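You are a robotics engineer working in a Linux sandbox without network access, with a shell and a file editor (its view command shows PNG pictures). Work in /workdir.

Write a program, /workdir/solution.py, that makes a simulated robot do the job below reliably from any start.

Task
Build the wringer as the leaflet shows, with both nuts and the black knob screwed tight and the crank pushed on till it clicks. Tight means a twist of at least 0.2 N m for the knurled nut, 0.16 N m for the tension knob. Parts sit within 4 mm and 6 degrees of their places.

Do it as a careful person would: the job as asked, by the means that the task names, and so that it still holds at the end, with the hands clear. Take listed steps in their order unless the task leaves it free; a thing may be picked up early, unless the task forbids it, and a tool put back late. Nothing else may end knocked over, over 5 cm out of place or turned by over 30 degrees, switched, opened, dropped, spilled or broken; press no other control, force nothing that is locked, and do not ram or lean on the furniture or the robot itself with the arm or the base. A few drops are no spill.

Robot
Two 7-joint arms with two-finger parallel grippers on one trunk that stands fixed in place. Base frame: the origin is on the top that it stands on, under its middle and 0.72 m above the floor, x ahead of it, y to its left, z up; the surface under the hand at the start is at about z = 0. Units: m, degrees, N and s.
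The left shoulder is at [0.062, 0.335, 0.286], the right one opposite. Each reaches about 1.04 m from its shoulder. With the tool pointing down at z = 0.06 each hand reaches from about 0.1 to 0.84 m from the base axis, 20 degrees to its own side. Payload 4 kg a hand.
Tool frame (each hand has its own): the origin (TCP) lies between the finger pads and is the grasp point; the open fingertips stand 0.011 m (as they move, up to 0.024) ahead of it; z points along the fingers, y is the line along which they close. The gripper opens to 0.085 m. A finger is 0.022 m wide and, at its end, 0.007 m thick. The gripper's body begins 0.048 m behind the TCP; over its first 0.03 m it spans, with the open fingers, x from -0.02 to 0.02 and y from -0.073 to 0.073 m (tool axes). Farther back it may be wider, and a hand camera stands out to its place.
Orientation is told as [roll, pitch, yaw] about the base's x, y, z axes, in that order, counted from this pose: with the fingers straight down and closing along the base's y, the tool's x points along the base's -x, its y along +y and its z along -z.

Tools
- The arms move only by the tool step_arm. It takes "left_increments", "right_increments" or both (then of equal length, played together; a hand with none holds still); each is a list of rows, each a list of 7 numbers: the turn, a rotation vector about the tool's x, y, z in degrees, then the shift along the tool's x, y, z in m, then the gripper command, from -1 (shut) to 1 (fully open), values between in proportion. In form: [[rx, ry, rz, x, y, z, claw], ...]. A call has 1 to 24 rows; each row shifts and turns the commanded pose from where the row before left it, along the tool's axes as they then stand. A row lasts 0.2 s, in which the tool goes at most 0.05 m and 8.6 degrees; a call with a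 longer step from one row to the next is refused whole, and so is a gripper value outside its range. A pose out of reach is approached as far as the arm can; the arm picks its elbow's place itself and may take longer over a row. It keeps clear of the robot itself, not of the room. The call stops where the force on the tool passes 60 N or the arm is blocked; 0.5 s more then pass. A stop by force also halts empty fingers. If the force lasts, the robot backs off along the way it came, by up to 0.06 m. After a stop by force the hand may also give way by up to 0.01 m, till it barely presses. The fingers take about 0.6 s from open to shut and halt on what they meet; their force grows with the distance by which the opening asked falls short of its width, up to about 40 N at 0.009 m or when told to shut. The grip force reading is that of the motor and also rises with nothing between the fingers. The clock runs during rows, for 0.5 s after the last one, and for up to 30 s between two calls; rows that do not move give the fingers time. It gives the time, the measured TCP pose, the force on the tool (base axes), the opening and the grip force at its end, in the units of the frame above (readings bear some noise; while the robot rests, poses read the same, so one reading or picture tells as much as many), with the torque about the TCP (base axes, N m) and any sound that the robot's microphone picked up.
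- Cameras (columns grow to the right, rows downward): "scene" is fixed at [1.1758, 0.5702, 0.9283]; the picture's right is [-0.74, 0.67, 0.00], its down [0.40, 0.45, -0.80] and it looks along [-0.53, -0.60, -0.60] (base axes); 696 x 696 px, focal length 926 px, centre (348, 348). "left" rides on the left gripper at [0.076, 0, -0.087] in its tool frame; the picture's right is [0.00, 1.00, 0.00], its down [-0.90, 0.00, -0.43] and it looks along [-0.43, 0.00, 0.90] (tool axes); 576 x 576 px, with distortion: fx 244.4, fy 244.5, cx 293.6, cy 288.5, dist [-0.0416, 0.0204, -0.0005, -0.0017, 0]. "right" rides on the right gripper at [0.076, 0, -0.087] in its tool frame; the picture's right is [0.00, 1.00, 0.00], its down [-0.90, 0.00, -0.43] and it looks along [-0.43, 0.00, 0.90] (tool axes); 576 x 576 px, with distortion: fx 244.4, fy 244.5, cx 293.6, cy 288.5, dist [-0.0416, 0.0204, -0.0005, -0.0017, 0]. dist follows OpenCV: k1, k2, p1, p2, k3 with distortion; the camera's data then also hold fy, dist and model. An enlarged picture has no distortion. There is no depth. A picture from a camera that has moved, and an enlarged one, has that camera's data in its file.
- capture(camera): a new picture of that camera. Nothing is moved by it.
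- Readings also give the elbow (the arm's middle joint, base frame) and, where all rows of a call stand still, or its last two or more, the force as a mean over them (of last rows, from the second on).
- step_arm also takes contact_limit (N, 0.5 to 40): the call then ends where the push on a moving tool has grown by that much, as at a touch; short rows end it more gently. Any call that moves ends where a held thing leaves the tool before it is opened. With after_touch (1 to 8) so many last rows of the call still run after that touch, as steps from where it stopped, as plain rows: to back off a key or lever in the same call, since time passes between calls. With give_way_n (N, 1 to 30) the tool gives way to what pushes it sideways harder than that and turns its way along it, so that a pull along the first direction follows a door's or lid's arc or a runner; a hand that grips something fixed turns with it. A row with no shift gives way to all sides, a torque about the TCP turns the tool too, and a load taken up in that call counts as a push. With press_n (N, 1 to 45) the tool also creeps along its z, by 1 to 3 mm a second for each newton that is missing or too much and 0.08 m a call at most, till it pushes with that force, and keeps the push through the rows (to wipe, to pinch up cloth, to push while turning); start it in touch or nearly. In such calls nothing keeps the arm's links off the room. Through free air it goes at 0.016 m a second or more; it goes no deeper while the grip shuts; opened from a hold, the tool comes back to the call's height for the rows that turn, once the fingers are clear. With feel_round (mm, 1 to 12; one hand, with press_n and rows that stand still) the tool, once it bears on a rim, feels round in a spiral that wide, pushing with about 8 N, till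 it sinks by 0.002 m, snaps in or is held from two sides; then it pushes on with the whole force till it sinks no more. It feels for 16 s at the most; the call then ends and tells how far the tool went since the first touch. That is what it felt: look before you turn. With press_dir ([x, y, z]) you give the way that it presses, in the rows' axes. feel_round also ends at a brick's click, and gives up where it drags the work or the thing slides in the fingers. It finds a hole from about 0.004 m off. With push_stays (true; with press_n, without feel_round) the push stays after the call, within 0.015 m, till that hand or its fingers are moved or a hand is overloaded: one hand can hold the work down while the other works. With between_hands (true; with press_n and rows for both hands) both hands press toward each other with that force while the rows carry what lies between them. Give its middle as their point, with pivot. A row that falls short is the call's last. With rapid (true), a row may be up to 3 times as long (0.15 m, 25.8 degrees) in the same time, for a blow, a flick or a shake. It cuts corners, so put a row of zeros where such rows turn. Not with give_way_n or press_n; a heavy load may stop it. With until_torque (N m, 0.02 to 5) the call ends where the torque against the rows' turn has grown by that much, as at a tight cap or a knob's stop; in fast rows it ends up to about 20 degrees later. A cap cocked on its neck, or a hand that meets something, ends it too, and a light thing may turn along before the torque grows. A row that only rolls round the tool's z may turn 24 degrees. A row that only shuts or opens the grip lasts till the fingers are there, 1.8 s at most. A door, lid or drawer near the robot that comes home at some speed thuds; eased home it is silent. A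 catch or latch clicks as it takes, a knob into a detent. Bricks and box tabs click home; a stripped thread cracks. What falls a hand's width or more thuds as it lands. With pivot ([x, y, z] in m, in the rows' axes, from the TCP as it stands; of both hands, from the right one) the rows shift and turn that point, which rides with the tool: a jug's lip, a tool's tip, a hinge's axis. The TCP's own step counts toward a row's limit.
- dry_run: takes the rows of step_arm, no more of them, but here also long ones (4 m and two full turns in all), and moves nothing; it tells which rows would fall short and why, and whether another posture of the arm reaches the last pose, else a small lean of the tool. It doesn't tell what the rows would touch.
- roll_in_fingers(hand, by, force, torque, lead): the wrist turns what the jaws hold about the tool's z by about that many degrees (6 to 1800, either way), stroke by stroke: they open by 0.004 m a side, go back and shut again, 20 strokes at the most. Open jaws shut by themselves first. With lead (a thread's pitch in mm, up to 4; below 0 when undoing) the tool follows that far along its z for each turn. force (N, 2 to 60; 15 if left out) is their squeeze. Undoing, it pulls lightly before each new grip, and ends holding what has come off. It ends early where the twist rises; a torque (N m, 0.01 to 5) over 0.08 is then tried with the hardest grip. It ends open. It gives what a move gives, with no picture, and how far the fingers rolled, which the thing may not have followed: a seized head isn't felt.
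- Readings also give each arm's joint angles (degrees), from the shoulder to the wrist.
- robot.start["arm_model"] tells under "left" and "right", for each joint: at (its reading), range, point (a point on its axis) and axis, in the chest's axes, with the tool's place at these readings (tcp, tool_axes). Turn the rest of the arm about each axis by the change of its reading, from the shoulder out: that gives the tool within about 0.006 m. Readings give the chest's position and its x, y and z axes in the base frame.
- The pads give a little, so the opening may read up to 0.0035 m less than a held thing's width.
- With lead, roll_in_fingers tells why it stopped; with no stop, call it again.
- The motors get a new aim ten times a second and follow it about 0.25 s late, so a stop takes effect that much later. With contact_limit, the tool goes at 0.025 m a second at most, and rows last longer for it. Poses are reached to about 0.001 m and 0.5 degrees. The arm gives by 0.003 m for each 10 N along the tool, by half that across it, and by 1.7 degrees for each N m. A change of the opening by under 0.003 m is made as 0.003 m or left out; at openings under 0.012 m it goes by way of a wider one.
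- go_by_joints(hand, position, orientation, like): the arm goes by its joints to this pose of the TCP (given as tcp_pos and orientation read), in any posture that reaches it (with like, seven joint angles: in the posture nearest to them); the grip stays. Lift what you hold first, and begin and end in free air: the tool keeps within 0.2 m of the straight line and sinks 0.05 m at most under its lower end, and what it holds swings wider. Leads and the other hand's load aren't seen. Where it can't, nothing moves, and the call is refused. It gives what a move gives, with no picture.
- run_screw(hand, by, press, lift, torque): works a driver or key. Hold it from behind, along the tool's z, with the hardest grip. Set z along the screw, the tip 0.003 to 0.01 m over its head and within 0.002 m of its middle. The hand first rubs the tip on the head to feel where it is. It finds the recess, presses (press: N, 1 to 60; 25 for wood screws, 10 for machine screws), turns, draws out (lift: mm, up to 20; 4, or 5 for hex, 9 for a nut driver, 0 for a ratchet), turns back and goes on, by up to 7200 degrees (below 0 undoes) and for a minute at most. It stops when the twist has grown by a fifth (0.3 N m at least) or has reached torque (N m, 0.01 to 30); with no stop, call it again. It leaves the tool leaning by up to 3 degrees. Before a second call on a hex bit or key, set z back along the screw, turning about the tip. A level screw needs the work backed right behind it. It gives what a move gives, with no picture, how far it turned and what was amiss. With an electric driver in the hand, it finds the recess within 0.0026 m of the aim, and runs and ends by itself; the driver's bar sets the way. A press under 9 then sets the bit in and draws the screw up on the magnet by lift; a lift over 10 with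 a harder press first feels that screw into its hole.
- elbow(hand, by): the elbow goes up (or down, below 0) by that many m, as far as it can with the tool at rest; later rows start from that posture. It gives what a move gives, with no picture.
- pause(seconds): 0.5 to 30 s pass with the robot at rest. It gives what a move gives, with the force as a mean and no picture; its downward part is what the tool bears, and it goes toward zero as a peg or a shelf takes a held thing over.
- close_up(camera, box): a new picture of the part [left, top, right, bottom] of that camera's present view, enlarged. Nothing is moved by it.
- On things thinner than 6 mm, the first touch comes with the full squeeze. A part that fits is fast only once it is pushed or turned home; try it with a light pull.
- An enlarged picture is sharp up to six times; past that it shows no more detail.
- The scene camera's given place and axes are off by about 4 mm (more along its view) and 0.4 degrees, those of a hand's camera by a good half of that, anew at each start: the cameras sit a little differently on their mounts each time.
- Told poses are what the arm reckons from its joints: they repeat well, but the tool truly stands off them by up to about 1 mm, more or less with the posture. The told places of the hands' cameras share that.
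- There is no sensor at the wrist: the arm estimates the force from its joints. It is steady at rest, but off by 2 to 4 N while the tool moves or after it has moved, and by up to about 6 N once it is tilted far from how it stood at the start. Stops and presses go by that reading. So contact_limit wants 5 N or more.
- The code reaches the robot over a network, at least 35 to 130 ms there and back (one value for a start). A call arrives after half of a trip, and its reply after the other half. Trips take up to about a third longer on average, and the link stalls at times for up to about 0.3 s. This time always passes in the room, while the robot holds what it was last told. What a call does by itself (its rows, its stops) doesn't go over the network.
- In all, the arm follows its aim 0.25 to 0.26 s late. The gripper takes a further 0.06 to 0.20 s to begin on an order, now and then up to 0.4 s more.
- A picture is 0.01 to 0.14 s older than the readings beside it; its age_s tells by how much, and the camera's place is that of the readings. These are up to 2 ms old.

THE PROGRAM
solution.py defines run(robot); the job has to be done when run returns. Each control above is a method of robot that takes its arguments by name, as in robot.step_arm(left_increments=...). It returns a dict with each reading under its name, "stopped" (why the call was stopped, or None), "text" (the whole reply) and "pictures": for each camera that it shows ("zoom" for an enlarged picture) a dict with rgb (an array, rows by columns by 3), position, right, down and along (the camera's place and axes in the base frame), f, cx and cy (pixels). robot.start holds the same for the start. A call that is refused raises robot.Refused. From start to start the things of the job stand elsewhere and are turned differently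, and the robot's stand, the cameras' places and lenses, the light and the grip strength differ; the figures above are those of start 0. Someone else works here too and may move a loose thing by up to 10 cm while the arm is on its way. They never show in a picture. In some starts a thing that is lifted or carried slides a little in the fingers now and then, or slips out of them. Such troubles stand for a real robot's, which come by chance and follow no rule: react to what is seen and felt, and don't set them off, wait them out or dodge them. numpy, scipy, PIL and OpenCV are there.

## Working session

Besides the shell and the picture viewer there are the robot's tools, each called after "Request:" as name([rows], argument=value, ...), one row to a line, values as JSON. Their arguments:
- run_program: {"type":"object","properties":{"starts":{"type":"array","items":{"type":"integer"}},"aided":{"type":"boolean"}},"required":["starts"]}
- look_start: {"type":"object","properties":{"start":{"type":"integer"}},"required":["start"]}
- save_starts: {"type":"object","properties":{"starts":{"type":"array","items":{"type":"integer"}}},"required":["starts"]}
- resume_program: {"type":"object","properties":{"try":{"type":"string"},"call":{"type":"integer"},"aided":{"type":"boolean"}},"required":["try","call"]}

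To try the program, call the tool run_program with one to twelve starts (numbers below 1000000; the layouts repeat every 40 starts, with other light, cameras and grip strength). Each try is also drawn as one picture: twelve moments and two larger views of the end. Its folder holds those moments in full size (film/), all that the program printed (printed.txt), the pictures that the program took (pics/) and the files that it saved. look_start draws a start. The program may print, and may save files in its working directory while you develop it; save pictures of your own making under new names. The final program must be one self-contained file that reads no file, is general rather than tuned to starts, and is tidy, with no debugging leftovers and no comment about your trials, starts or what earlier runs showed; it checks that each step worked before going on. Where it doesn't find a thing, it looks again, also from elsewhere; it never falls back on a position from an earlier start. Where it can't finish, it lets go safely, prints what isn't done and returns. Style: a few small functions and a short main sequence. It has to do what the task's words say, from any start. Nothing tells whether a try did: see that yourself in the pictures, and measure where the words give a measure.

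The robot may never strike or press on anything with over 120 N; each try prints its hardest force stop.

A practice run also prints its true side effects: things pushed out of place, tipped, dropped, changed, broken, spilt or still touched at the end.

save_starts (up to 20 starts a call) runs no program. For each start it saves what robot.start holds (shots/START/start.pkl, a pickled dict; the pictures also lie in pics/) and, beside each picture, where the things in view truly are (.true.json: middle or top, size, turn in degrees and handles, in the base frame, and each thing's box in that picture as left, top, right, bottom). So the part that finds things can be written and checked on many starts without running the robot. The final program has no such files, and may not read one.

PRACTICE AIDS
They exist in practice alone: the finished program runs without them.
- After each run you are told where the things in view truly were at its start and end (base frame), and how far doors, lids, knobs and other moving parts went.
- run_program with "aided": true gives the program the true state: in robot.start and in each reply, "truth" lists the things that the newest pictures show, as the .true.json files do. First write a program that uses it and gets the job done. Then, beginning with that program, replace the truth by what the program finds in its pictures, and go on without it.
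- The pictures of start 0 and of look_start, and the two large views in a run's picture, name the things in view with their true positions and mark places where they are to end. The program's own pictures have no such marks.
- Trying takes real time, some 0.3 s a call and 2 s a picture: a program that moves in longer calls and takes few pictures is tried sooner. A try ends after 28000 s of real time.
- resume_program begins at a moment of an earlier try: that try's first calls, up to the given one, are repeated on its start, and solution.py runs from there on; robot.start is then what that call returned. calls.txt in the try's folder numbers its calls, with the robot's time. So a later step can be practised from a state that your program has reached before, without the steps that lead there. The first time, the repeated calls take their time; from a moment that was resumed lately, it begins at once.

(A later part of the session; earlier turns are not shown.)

Request:
run_program(starts=[82007,82002,82011,82014,82019,82022,82026,82030,82033,82037])

```text
start 82007: the program ran to its end; ended at 1383 s after 516 calls; force stops 0; side effects: none; picture: runs/047_start82007/film.png
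truly, at the start (base frame, m): drip pan middle [0.385, 0.055, 0.021], turned 180.0 degrees; drive roller middle [0.491, -0.321, 0.03], turned 180.0 degrees; pressure roller middle [0.564, -0.33, 0.03], turned 180.0 degrees; bearing fork middle [0.341, -0.13, 0.039], turned 96.0 degrees; pressure block middle [0.502, -0.116, 0.032], turned -147.0 degrees; rubber buffer middle [0.56, -0.152, 0.017], turned 104.0 degrees; bearing fork middle [0.407, -0.131, 0.039], turned 178.0 degrees; pressure block middle [0.372, -0.07, 0.032], turned 14.0 degrees; rubber buffer middle [0.605, -0.086, 0.013], turned 96.0 degrees; pressure bar middle [0.435, -0.545, 0.021], turned 180.0 degrees; bridge plate middle [0.435, -0.715, 0.024], turned 180.0 degrees; feed board middle [0.435, -0.623, 0.021], turned 180.0 degrees; knurled nut middle [0.572, 0.044, 0.017], turned -87.0 degrees; knurled nut middle [0.582, 0.112, 0.009], turned 72.0 degrees; tension knob middle [0.503, -0.005, 0.036], turned 90.0 degrees; crank middle [0.311, -0.044, 0.049], turned -180.0 degrees
truly, at the end (base frame, m): drip pan middle [0.351, -0.33, 0.037], turned 90.0 degrees; drive roller middle [0.35, -0.323, 0.094], turned 180.0 degrees; pressure roller middle [0.351, -0.33, 0.135], turned 180.0 degrees; bearing fork middle [0.351, -0.206, 0.109], turned 90.0 degrees; pressure block middle [0.35, -0.456, 0.164], turned -90.0 degrees; rubber buffer middle [0.35, -0.456, 0.171], turned 81.0 degrees; bearing fork middle [0.35, -0.456, 0.109], turned 90.0 degrees; pressure block middle [0.35, -0.206, 0.164], turned 90.0 degrees; rubber buffer middle [0.35, -0.206, 0.171], turned 106.0 degrees; pressure bar middle [0.349, -0.33, 0.183], turned 90.0 degrees; bridge plate middle [0.351, -0.331, 0.206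], turned 90.0 degrees; feed board middle [0.412, -0.331, 0.105], turned 90.0 degrees; knurled nut middle [0.373, -0.455, 0.22], turned -160.0 degrees; knurled nut middle [0.327, -0.205, 0.22], turned 56.0 degrees; tension knob middle [0.351, -0.331, 0.212], turned 31.0 degrees; crank middle [0.351, -0.15, 0.065], turned -179.0 degrees

start 82002: the program ran to its end; ended at 1336 s after 525 calls; force stops 0; side effects: none; picture: runs/047_start82002/film.png
truly, at the start (base frame, m): drip pan middle [0.435, 0.005, 0.021], turned 180.0 degrees; drive roller middle [0.541, -0.371, 0.03], turned 180.0 degrees; pressure roller middle [0.614, -0.38, 0.03], turned 180.0 degrees; bearing fork middle [0.395, -0.194, 0.039], turned -131.0 degrees; pressure block middle [0.468, -0.168, 0.032], turned 160.0 degrees; rubber buffer middle [0.476, -0.109, 0.017], turned 21.0 degrees; bearing fork middle [0.415, -0.103, 0.039], turned 37.0 degrees; pressure block middle [0.634, -0.147, 0.032], turned 117.0 degrees; rubber buffer middle [0.656, -0.096, 0.012], turned -133.0 degrees; pressure bar middle [0.485, -0.595, 0.021], turned 180.0 degrees; bridge plate middle [0.485, -0.765, 0.024], turned 180.0 degrees; feed board middle [0.485, -0.673, 0.021], turned 180.0 degrees; knurled nut middle [0.34, -0.17, 0.017], turned -60.0 degrees; knurled nut middle [0.575, 0.007, 0.017], turned 90.0 degrees; tension knob middle [0.59, -0.066, 0.027], turned -30.0 degrees; crank middle [0.361, -0.094, 0.049], turned -180.0 degrees
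truly, at the end (base frame, m): drip pan middle [0.4, -0.38, 0.037], turned 90.0 degrees; drive roller middle [0.4, -0.373, 0.094], turned 180.0 degrees; pressure roller middle [0.401, -0.38, 0.135], turned 180.0 degrees; bearing fork middle [0.4, -0.256, 0.109], turned 90.0 degrees; pressure block middle [0.399, -0.256, 0.164], turned 90.0 degrees; rubber buffer middle [0.399, -0.505, 0.171], turned -8.0 degrees; bearing fork middle [0.4, -0.506, 0.109], turned 90.0 degrees; pressure block middle [0.4, -0.506, 0.164], turned 90.0 degrees; rubber buffer middle [0.399, -0.256, 0.171], turned -162.0 degrees; pressure bar middle [0.399, -0.381, 0.183], turned 90.0 degrees; bridge plate middle [0.399, -0.38, 0.206], turned 90.0 degrees; feed board middle [0.461, -0.38, 0.105], turned 90.0 degrees; knurled nut middle [0.377, -0.255, 0.22], turned -135.0 degrees; knurled nut middle [0.423, -0.505, 0.22], turned 10.0 degrees; tension knob middle [0.399, -0.38, 0.212], turned 136.0 degrees; crank middle [0.401, -0.2, 0.065], turned -2.0 degrees

start 82011: the program ran to its end; ended at 1444 s after 581 calls; force stops 0; side effects: none; picture: runs/047_start82011/film.png
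truly, at the start (base frame, m): drip pan middle [0.435, 0.055, 0.021], turned 180.0 degrees; drive roller middle [0.541, -0.321, 0.03], turned 180.0 degrees; pressure roller middle [0.614, -0.33, 0.03], turned 180.0 degrees; bearing fork middle [0.41, -0.11, 0.039], turned 118.0 degrees; pressure block middle [0.477, -0.122, 0.032], turned 72.0 degrees; rubber buffer middle [0.607, -0.161, 0.017], turned 50.0 degrees; bearing fork middle [0.45, -0.055, 0.039], turned 90.0 degrees; pressure block middle [0.53, -0.065, 0.032], turned 90.0 degrees; rubber buffer middle [0.655, -0.065, 0.012], turned 8.0 degrees; pressure bar middle [0.485, -0.545, 0.021], turned 180.0 degrees; bridge plate middle [0.485, -0.715, 0.024], turned 180.0 degrees; feed board middle [0.485, -0.623, 0.021], turned 180.0 degrees; knurled nut middle [0.655, -0.151, 0.009], turned -88.0 degrees; knurled nut middle [0.577, 0.076, 0.017], turned 19.0 degrees; tension knob middle [0.628, 0.062, 0.026], turned -75.0 degrees; crank middle [0.361, -0.044, 0.049], turned -180.0 degrees
truly, at the end (base frame, m): drip pan middle [0.399, -0.33, 0.037], turned 90.0 degrees; drive roller middle [0.4, -0.323, 0.094], turned 0.0 degrees; pressure roller middle [0.399, -0.331, 0.135], turned 0.0 degrees; bearing fork middle [0.399, -0.456, 0.109], turned 90.0 degrees; pressure block middle [0.4, -0.206, 0.164], turned 90.0 degrees; rubber buffer middle [0.4, -0.456, 0.171], turned 36.0 degrees; bearing fork middle [0.4, -0.206, 0.109], turned 90.0 degrees; pressure block middle [0.4, -0.456, 0.164], turned 90.0 degrees; rubber buffer middle [0.401, -0.206, 0.171], turned 0.0 degrees; pressure bar middle [0.4, -0.33, 0.183], turned 90.0 degrees; bridge plate middle [0.4, -0.33, 0.206], turned 90.0 degrees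; feed board middle [0.461, -0.331, 0.105], turned 90.0 degrees; knurled nut middle [0.377, -0.205, 0.22], turned -82.0 degrees; knurled nut middle [0.423, -0.455, 0.22], turned -53.0 degrees; tension knob middle [0.4, -0.33, 0.212], turned 151.0 degrees; crank middle [0.401, -0.15, 0.065], turned -2.0 degrees

start 82014: the program ran to its end; ended at 1413 s after 528 calls; force stops 0; side effects: none; picture: runs/047_start82014/film.png
truly, at the start (base frame, m): drip pan middle [0.386, 0.065, 0.019], turned -5.0 degrees; drive roller middle [0.541, -0.371, 0.03], turned 180.0 degrees; pressure roller middle [0.614, -0.38, 0.03], turned 180.0 degrees; bearing fork middle [0.441, -0.184, 0.039], turned -134.0 degrees; pressure block middle [0.394, -0.172, 0.032], turned -177.0 degrees; rubber buffer middle [0.63, -0.205, 0.017], turned -27.0 degrees; bearing fork middle [0.462, -0.097, 0.039], turned -128.0 degrees; pressure block middle [0.543, -0.109, 0.032], turned 35.0 degrees; rubber buffer middle [0.61, -0.12, 0.017], turned 90.0 degrees; pressure bar middle [0.485, -0.595, 0.021], turned 180.0 degrees; bridge plate middle [0.542, -0.827, 0.017], turned -31.0 degrees; feed board middle [0.485, -0.673, 0.021], turned 180.0 degrees; knurled nut middle [0.327, -0.199, 0.017], turned -70.0 degrees; knurled nut middle [0.633, -0.058, 0.017], turned 47.0 degrees; tension knob middle [0.576, 0.037, 0.027], turned 78.0 degrees; crank middle [0.361, -0.094, 0.049], turned -180.0 degrees
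truly, at the end (base frame, m): drip pan middle [0.399, -0.381, 0.037], turned -90.0 degrees; drive roller middle [0.4, -0.373, 0.094], turned 180.0 degrees; pressure roller middle [0.399, -0.382, 0.135], turned -180.0 degrees; bearing fork middle [0.4, -0.506, 0.109], turned -90.0 degrees; pressure block middle [0.4, -0.256, 0.164], turned 90.0 degrees; rubber buffer middle [0.401, -0.256, 0.171], turned -44.0 degrees; bearing fork middle [0.4, -0.256, 0.109], turned -90.0 degrees; pressure block middle [0.4, -0.506, 0.164], turned -90.0 degrees; rubber buffer middle [0.399, -0.506, 0.171], turned 70.0 degrees; pressure bar middle [0.401, -0.381, 0.183], turned 90.0 degrees; bridge plate middle [0.399, -0.381, 0.206], turned -90.0 degrees; feed board middle [0.461, -0.381, 0.105], turned 90.0 degrees; knurled nut middle [0.377, -0.255, 0.22], turned -138.0 degrees; knurled nut middle [0.423, -0.505, 0.22], turned -31.0 degrees; tension knob middle [0.399, -0.381, 0.212], turned 136.0 degrees; crank middle [0.401, -0.2, 0.065], turned -169.0 degrees
Trying again: the fingers did not close on the part.

start 82019: the program ran to its end; ended at 1602 s after 623 calls; force stops 0; side effects: none; picture: runs/047_start82019/film.png
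truly, at the start (base frame, m): drip pan middle [0.344, 0.113, 0.018], turned 178.0 degrees; drive roller middle [0.491, -0.321, 0.03], turned 180.0 degrees; pressure roller middle [0.564, -0.33, 0.03], turned 180.0 degrees; bearing fork middle [0.368, -0.078, 0.039], turned 170.0 degrees; pressure block middle [0.435, -0.092, 0.032], turned 178.0 degrees; rubber buffer middle [0.393, -0.139, 0.017], turned 95.0 degrees; bearing fork middle [0.325, -0.138, 0.039], turned 130.0 degrees; pressure block middle [0.634, -0.138, 0.011], turned -169.0 degrees; rubber buffer middle [0.535, -0.065, 0.017], turned 45.0 degrees; pressure bar middle [0.435, -0.545, 0.021], turned 180.0 degrees; bridge plate middle [0.439, -0.751, 0.022], turned 7.0 degrees; feed board middle [0.435, -0.623, 0.021], turned 180.0 degrees; knurled nut middle [0.572, 0.096, 0.017], turned -36.0 degrees; knurled nut middle [0.581, -0.033, 0.017], turned 38.0 degrees; tension knob middle [0.409, 0.03, 0.026], turned -79.0 degrees; crank middle [0.311, -0.044, 0.049], turned -180.0 degrees
truly, at the end (base frame, m): drip pan middle [0.351, -0.33, 0.037], turned 90.0 degrees; drive roller middle [0.35, -0.323, 0.094], turned 0.0 degrees; pressure roller middle [0.351, -0.331, 0.135], turned 180.0 degrees; bearing fork middle [0.35, -0.206, 0.109], turned 90.0 degrees; pressure block middle [0.349, -0.456, 0.164], turned 90.0 degrees; rubber buffer middle [0.349, -0.456, 0.171], turned 72.0 degrees; bearing fork middle [0.35, -0.456, 0.109], turned 90.0 degrees; pressure block middle [0.349, -0.206, 0.164], turned 90.0 degrees; rubber buffer middle [0.349, -0.205, 0.171], turned -24.0 degrees; pressure bar middle [0.349, -0.331, 0.183], turned 90.0 degrees; bridge plate middle [0.35, -0.33, 0.206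], turned -90.0 degrees; feed board middle [0.411, -0.331, 0.105], turned 90.0 degrees; knurled nut middle [0.327, -0.205, 0.22], turned -66.0 degrees; knurled nut middle [0.373, -0.455, 0.22], turned -20.0 degrees; tension knob middle [0.35, -0.33, 0.212], turned 150.0 degrees; crank middle [0.35, -0.15, 0.065], turned -7.0 degrees
Trying again: the fingers did not close on the part.
Trying again: the buffer is no longer where it was.

start 82022: the program ran to its end; ended at 1536 s after 586 calls; force stops 0; side effects: none; picture: runs/047_start82022/film.png
truly, at the start (base frame, m): drip pan middle [0.344, 0.039, 0.021], turned 152.0 degrees; drive roller middle [0.491, -0.371, 0.03], turned 180.0 degrees; pressure roller middle [0.564, -0.38, 0.03], turned 180.0 degrees; bearing fork middle [0.338, -0.18, 0.039], turned 178.0 degrees; pressure block middle [0.485, -0.16, 0.032], turned -90.0 degrees; rubber buffer middle [0.56, -0.175, 0.017], turned 90.0 degrees; bearing fork middle [0.514, -0.113, 0.039], turned 89.0 degrees; pressure block middle [0.458, -0.11, 0.032], turned 94.0 degrees; rubber buffer middle [0.56, -0.12, 0.017], turned 90.0 degrees; pressure bar middle [0.435, -0.595, 0.021], turned 180.0 degrees; bridge plate middle [0.435, -0.765, 0.024], turned 180.0 degrees; feed board middle [0.435, -0.673, 0.021], turned 180.0 degrees; knurled nut middle [0.606, 0.048, 0.009], turned 26.0 degrees; knurled nut middle [0.572, -0.069, 0.017], turned -140.0 degrees; tension knob middle [0.484, 0.01, 0.027], turned -139.0 degrees; crank middle [0.311, -0.094, 0.049], turned -180.0 degrees
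truly, at the end (base frame, m): drip pan middle [0.35, -0.38, 0.037], turned 90.0 degrees; drive roller middle [0.35, -0.373, 0.094], turned 0.0 degrees; pressure roller middle [0.351, -0.381, 0.135], turned 180.0 degrees; bearing fork middle [0.35, -0.256, 0.109], turned 90.0 degrees; pressure block middle [0.349, -0.506, 0.164], turned -90.0 degrees; rubber buffer middle [0.349, -0.256, 0.171], turned 71.0 degrees; bearing fork middle [0.35, -0.506, 0.109], turned 90.0 degrees; pressure block middle [0.35, -0.256, 0.164], turned 90.0 degrees; rubber buffer middle [0.348, -0.505, 0.171], turned 70.0 degrees; pressure bar middle [0.349, -0.381, 0.183], turned 90.0 degrees; bridge plate middle [0.351, -0.38, 0.206], turned 90.0 degrees; feed board middle [0.411, -0.381, 0.105], turned 90.0 degrees; knurled nut middle [0.327, -0.255, 0.22], turned 0.0 degrees; knurled nut middle [0.372, -0.505, 0.22], turned 148.0 degrees; tension knob middle [0.351, -0.38, 0.212], turned 136.0 degrees; crank middle [0.351, -0.2, 0.065], turned -1.0 degrees
Trying again: the drip pan slipped out.

start 82026: the program ran to its end; ended at 1494 s after 567 calls; force stops 0; side effects: none; picture: runs/047_start82026/film.png
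truly, at the start (base frame, m): drip pan middle [0.247, 0.056, 0.02], turned -5.0 degrees; drive roller middle [0.441, -0.371, 0.03], turned 180.0 degrees; pressure roller middle [0.514, -0.38, 0.03], turned 180.0 degrees; bearing fork middle [0.499, -0.096, 0.039], turned -7.0 degrees; pressure block middle [0.444, -0.134, 0.032], turned 178.0 degrees; rubber buffer middle [0.563, -0.138, 0.01], turned -91.0 degrees; bearing fork middle [0.323, -0.119, 0.039], turned 58.0 degrees; pressure block middle [0.388, -0.105, 0.032], turned -63.0 degrees; rubber buffer middle [0.537, -0.195, 0.017], turned 148.0 degrees; pressure bar middle [0.385, -0.595, 0.021], turned 180.0 degrees; bridge plate middle [0.385, -0.765, 0.024], turned 180.0 degrees; feed board middle [0.385, -0.673, 0.021], turned 180.0 degrees; knurled nut middle [0.326, -0.053, 0.017], turned 91.0 degrees; knurled nut middle [0.538, -0.069, 0.017], turned -180.0 degrees; tension knob middle [0.401, 0.009, 0.026], turned 45.0 degrees; crank middle [0.261, -0.094, 0.049], turned -180.0 degrees
truly, at the end (base frame, m): drip pan middle [0.301, -0.381, 0.037], turned -90.0 degrees; drive roller middle [0.3, -0.373, 0.094], turned 180.0 degrees; pressure roller middle [0.301, -0.381, 0.135], turned 180.0 degrees; bearing fork middle [0.3, -0.506, 0.109], turned -90.0 degrees; pressure block middle [0.3, -0.256, 0.164], turned 90.0 degrees; rubber buffer middle [0.3, -0.257, 0.171], turned 41.0 degrees; bearing fork middle [0.3, -0.255, 0.109], turned 90.0 degrees; pressure block middle [0.299, -0.506, 0.164], turned -90.0 degrees; rubber buffer middle [0.298, -0.505, 0.171], turned 144.0 degrees; pressure bar middle [0.299, -0.381, 0.183], turned 90.0 degrees; bridge plate middle [0.3, -0.38, 0.206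], turned 90.0 degrees; feed board middle [0.362, -0.381, 0.105], turned 90.0 degrees; knurled nut middle [0.277, -0.256, 0.22], turned 32.0 degrees; knurled nut middle [0.323, -0.506, 0.22], turned 107.0 degrees; tension knob middle [0.3, -0.38, 0.212], turned 137.0 degrees; crank middle [0.3, -0.2, 0.065], turned -3.0 degrees

start 82030: the program ran to its end; ended at 1437 s after 549 calls; force stops 0; side effects: none; picture: runs/047_start82030/film.png
truly, at the start (base frame, m): drip pan middle [0.388, 0.136, 0.021], turned -166.0 degrees; drive roller middle [0.541, -0.271, 0.03], turned 180.0 degrees; pressure roller middle [0.614, -0.28, 0.03], turned 180.0 degrees; bearing fork middle [0.45, -0.065, 0.039], turned 90.0 degrees; pressure block middle [0.53, -0.07, 0.032], turned 90.0 degrees; rubber buffer middle [0.666, -0.05, 0.011], turned 81.0 degrees; bearing fork middle [0.461, -0.005, 0.039], turned -126.0 degrees; pressure block middle [0.594, -0.042, 0.032], turned -117.0 degrees; rubber buffer middle [0.38, -0.102, 0.017], turned 141.0 degrees; pressure bar middle [0.485, -0.495, 0.021], turned 180.0 degrees; bridge plate middle [0.466, -0.673, 0.024], turned -9.0 degrees; feed board middle [0.485, -0.573, 0.021], turned 180.0 degrees; knurled nut middle [0.443, 0.052, 0.017], turned 160.0 degrees; knurled nut middle [0.537, 0.071, 0.017], turned -106.0 degrees; tension knob middle [0.656, 0.03, 0.018], turned -163.0 degrees; crank middle [0.361, 0.006, 0.049], turned -180.0 degrees
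truly, at the end (base frame, m): drip pan middle [0.399, -0.28, 0.037], turned 90.0 degrees; drive roller middle [0.401, -0.273, 0.094], turned 180.0 degrees; pressure roller middle [0.4, -0.282, 0.135], turned 0.0 degrees; bearing fork middle [0.4, -0.406, 0.109], turned 90.0 degrees; pressure block middle [0.4, -0.406, 0.164], turned 90.0 degrees; rubber buffer middle [0.401, -0.156, 0.171], turned 74.0 degrees; bearing fork middle [0.4, -0.156, 0.109], turned -90.0 degrees; pressure block middle [0.401, -0.156, 0.164], turned -90.0 degrees; rubber buffer middle [0.401, -0.406, 0.171], turned 65.0 degrees; pressure bar middle [0.4, -0.281, 0.183], turned 90.0 degrees; bridge plate middle [0.4, -0.281, 0.206], turned -90.0 degrees; feed board middle [0.462, -0.28, 0.105], turned -90.0 degrees; knurled nut middle [0.423, -0.405, 0.22], turned 77.0 degrees; knurled nut middle [0.377, -0.155, 0.22], turned 142.0 degrees; tension knob middle [0.4, -0.281, 0.212], turned -133.0 degrees; crank middle [0.401, -0.1, 0.065], turned -17.0 degrees

start 82033: the program ran to its end; ended at 1452 s after 539 calls; force stops 0; side effects: none; picture: runs/047_start82033/film.png
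truly, at the start (base frame, m): drip pan middle [0.309, 0.08, 0.021], turned 3.0 degrees; drive roller middle [0.491, -0.321, 0.03], turned 180.0 degrees; pressure roller middle [0.564, -0.33, 0.03], turned 180.0 degrees; bearing fork middle [0.308, -0.129, 0.039], turned 146.0 degrees; pressure block middle [0.48, -0.12, 0.032], turned 90.0 degrees; rubber buffer middle [0.605, -0.138, 0.012], turned -133.0 degrees; bearing fork middle [0.412, -0.12, 0.039], turned -57.0 degrees; pressure block middle [0.46, -0.06, 0.032], turned 86.0 degrees; rubber buffer middle [0.525, -0.082, 0.017], turned -51.0 degrees; pressure bar middle [0.435, -0.545, 0.021], turned 180.0 degrees; bridge plate middle [0.407, -0.736, 0.024], turned -178.0 degrees; feed board middle [0.435, -0.623, 0.021], turned 180.0 degrees; knurled nut middle [0.494, 0.061, 0.017], turned -27.0 degrees; knurled nut middle [0.396, 0.004, 0.017], turned 113.0 degrees; tension knob middle [0.503, -0.005, 0.036], turned 90.0 degrees; crank middle [0.311, -0.044, 0.049], turned -180.0 degrees
truly, at the end (base frame, m): drip pan middle [0.35, -0.331, 0.037], turned -90.0 degrees; drive roller middle [0.35, -0.323, 0.094], turned 180.0 degrees; pressure roller middle [0.351, -0.332, 0.135], turned 180.0 degrees; bearing fork middle [0.35, -0.206, 0.109], turned 90.0 degrees; pressure block middle [0.349, -0.456, 0.164], turned 90.0 degrees; rubber buffer middle [0.348, -0.206, 0.171], turned -115.0 degrees; bearing fork middle [0.35, -0.456, 0.109], turned -90.0 degrees; pressure block middle [0.349, -0.206, 0.164], turned 90.0 degrees; rubber buffer middle [0.348, -0.457, 0.171], turned -72.0 degrees; pressure bar middle [0.349, -0.331, 0.183], turned 90.0 degrees; bridge plate middle [0.351, -0.331,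 0.206], turned 90.0 degrees; feed board middle [0.411, -0.331, 0.105], turned 90.0 degrees; knurled nut middle [0.327, -0.206, 0.22], turned -57.0 degrees; knurled nut middle [0.373, -0.456, 0.22], turned 40.0 degrees; tension knob middle [0.351, -0.331, 0.212], turned 30.0 degrees; crank middle [0.35, -0.15, 0.065], turned -179.0 degrees

start 82037: the program ran to its end; ended at 1464 s after 600 calls; force stops 0; side effects: none; picture: runs/047_start82037/film.png
truly, at the start (base frame, m): drip pan middle [0.335, 0.105, 0.021], turned 180.0 degrees; drive roller middle [0.441, -0.271, 0.03], turned 180.0 degrees; pressure roller middle [0.514, -0.28, 0.03], turned 180.0 degrees; bearing fork middle [0.516, -0.093, 0.039], turned 99.0 degrees; pressure block middle [0.426, -0.052, 0.032], turned 91.0 degrees; rubber buffer middle [0.556, -0.052, 0.012], turned -150.0 degrees; bearing fork middle [0.306, -0.018, 0.039], turned 31.0 degrees; pressure block middle [0.43, -0.015, 0.032], turned 90.0 degrees; rubber buffer middle [0.51, -0.037, 0.017], turned -66.0 degrees; pressure bar middle [0.385, -0.495, 0.021], turned 180.0 degrees; bridge plate middle [0.385, -0.665, 0.024], turned 180.0 degrees; feed board middle [0.385, -0.573, 0.021], turned 180.0 degrees; knurled nut middle [0.47, 0.106, 0.017], turned -135.0 degrees; knurled nut middle [0.542, 0.103, 0.017], turned -81.0 degrees; tension knob middle [0.364, 0.01, 0.026], turned -157.0 degrees; crank middle [0.261, 0.006, 0.049], turned -180.0 degrees
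truly, at the end (base frame, m): drip pan middle [0.301, -0.28, 0.037], turned -90.0 degrees; drive roller middle [0.3, -0.273, 0.094], turned 180.0 degrees; pressure roller middle [0.301, -0.282, 0.135], turned 180.0 degrees; bearing fork middle [0.3, -0.406, 0.109], turned 90.0 degrees; pressure block middle [0.299, -0.156, 0.164], turned 90.0 degrees; rubber buffer middle [0.3, -0.156, 0.171], turned -140.0 degrees; bearing fork middle [0.3, -0.156, 0.109], turned 90.0 degrees; pressure block middle [0.299, -0.406, 0.164], turned 90.0 degrees; rubber buffer middle [0.299, -0.406, 0.171], turned -97.0 degrees; pressure bar middle [0.299, -0.281, 0.183], turned 90.0 degrees; bridge plate middle [0.3, -0.281, 0.206], turned 90.0 degrees; feed board middle [0.361, -0.28, 0.105], turned -90.0 degrees; knurled nut middle [0.323, -0.405, 0.22], turned 153.0 degrees; knurled nut middle [0.277, -0.155, 0.22], turned -110.0 degrees; tension knob middle [0.3, -0.281, 0.212], turned -134.0 degrees; crank middle [0.3, -0.1, 0.065], turned -3.0 degrees
Trying again: the knob is no longer where it was.
```

```bash
cd /workdir && cmp solution.py dev/solution_v047.py && echo same && wc solution.py && python -c "import ast;ast.parse(open('solution.py').read());print('parses')" && grep -n -i -E "open\(|imwrite|truth|pickle|\.save\(|debug|start [0-9]|trial" solution.py; ls runs | grep ^047; for d in runs/047_*; do echo "== $d"; tail -n 8 $d/printed.txt; done
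```

```text
same
 1759 11334 86932 solution.py
parses
047_start82002
047_start82007
047_start82011
047_start82014
047_start82019
047_start82022
047_start82026
047_start82030
047_start82033
047_start82037
== runs/047_start82002
== runs/047_start82007
== runs/047_start82011
== runs/047_start82014
Trying again: the fingers did not close on the part.
== runs/047_start82019
Trying again: the fingers did not close on the part.
Trying again: the buffer is no longer where it was.
== runs/047_start82022
Trying again: the drip pan slipped out.
== runs/047_start82026
== runs/047_start82030
== runs/047_start82033
== runs/047_start82037
Trying again: the knob is no longer where it was.
```

View /workdir/runs/047_start82022/film.png

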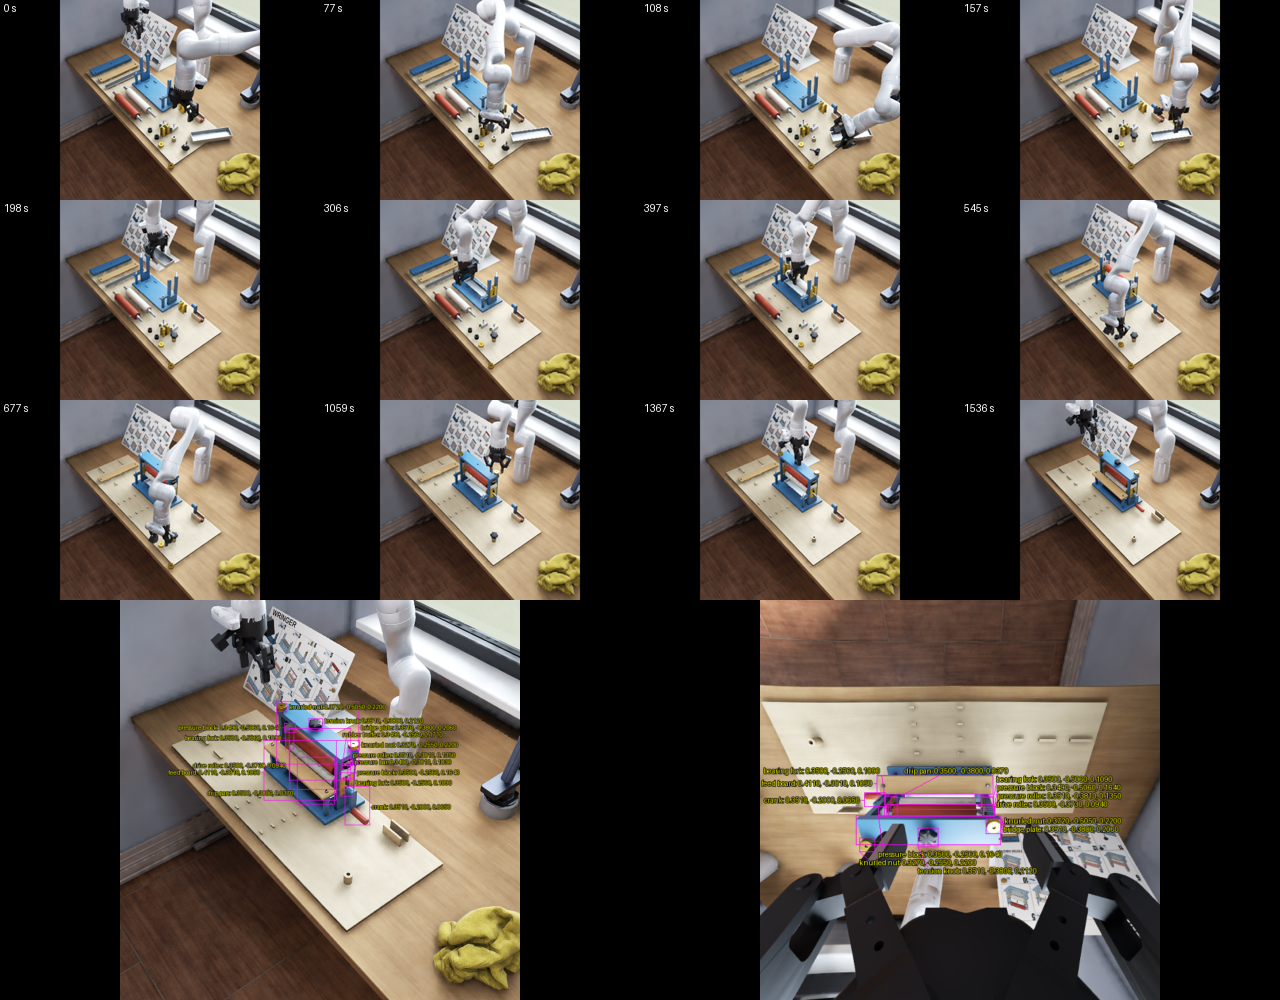

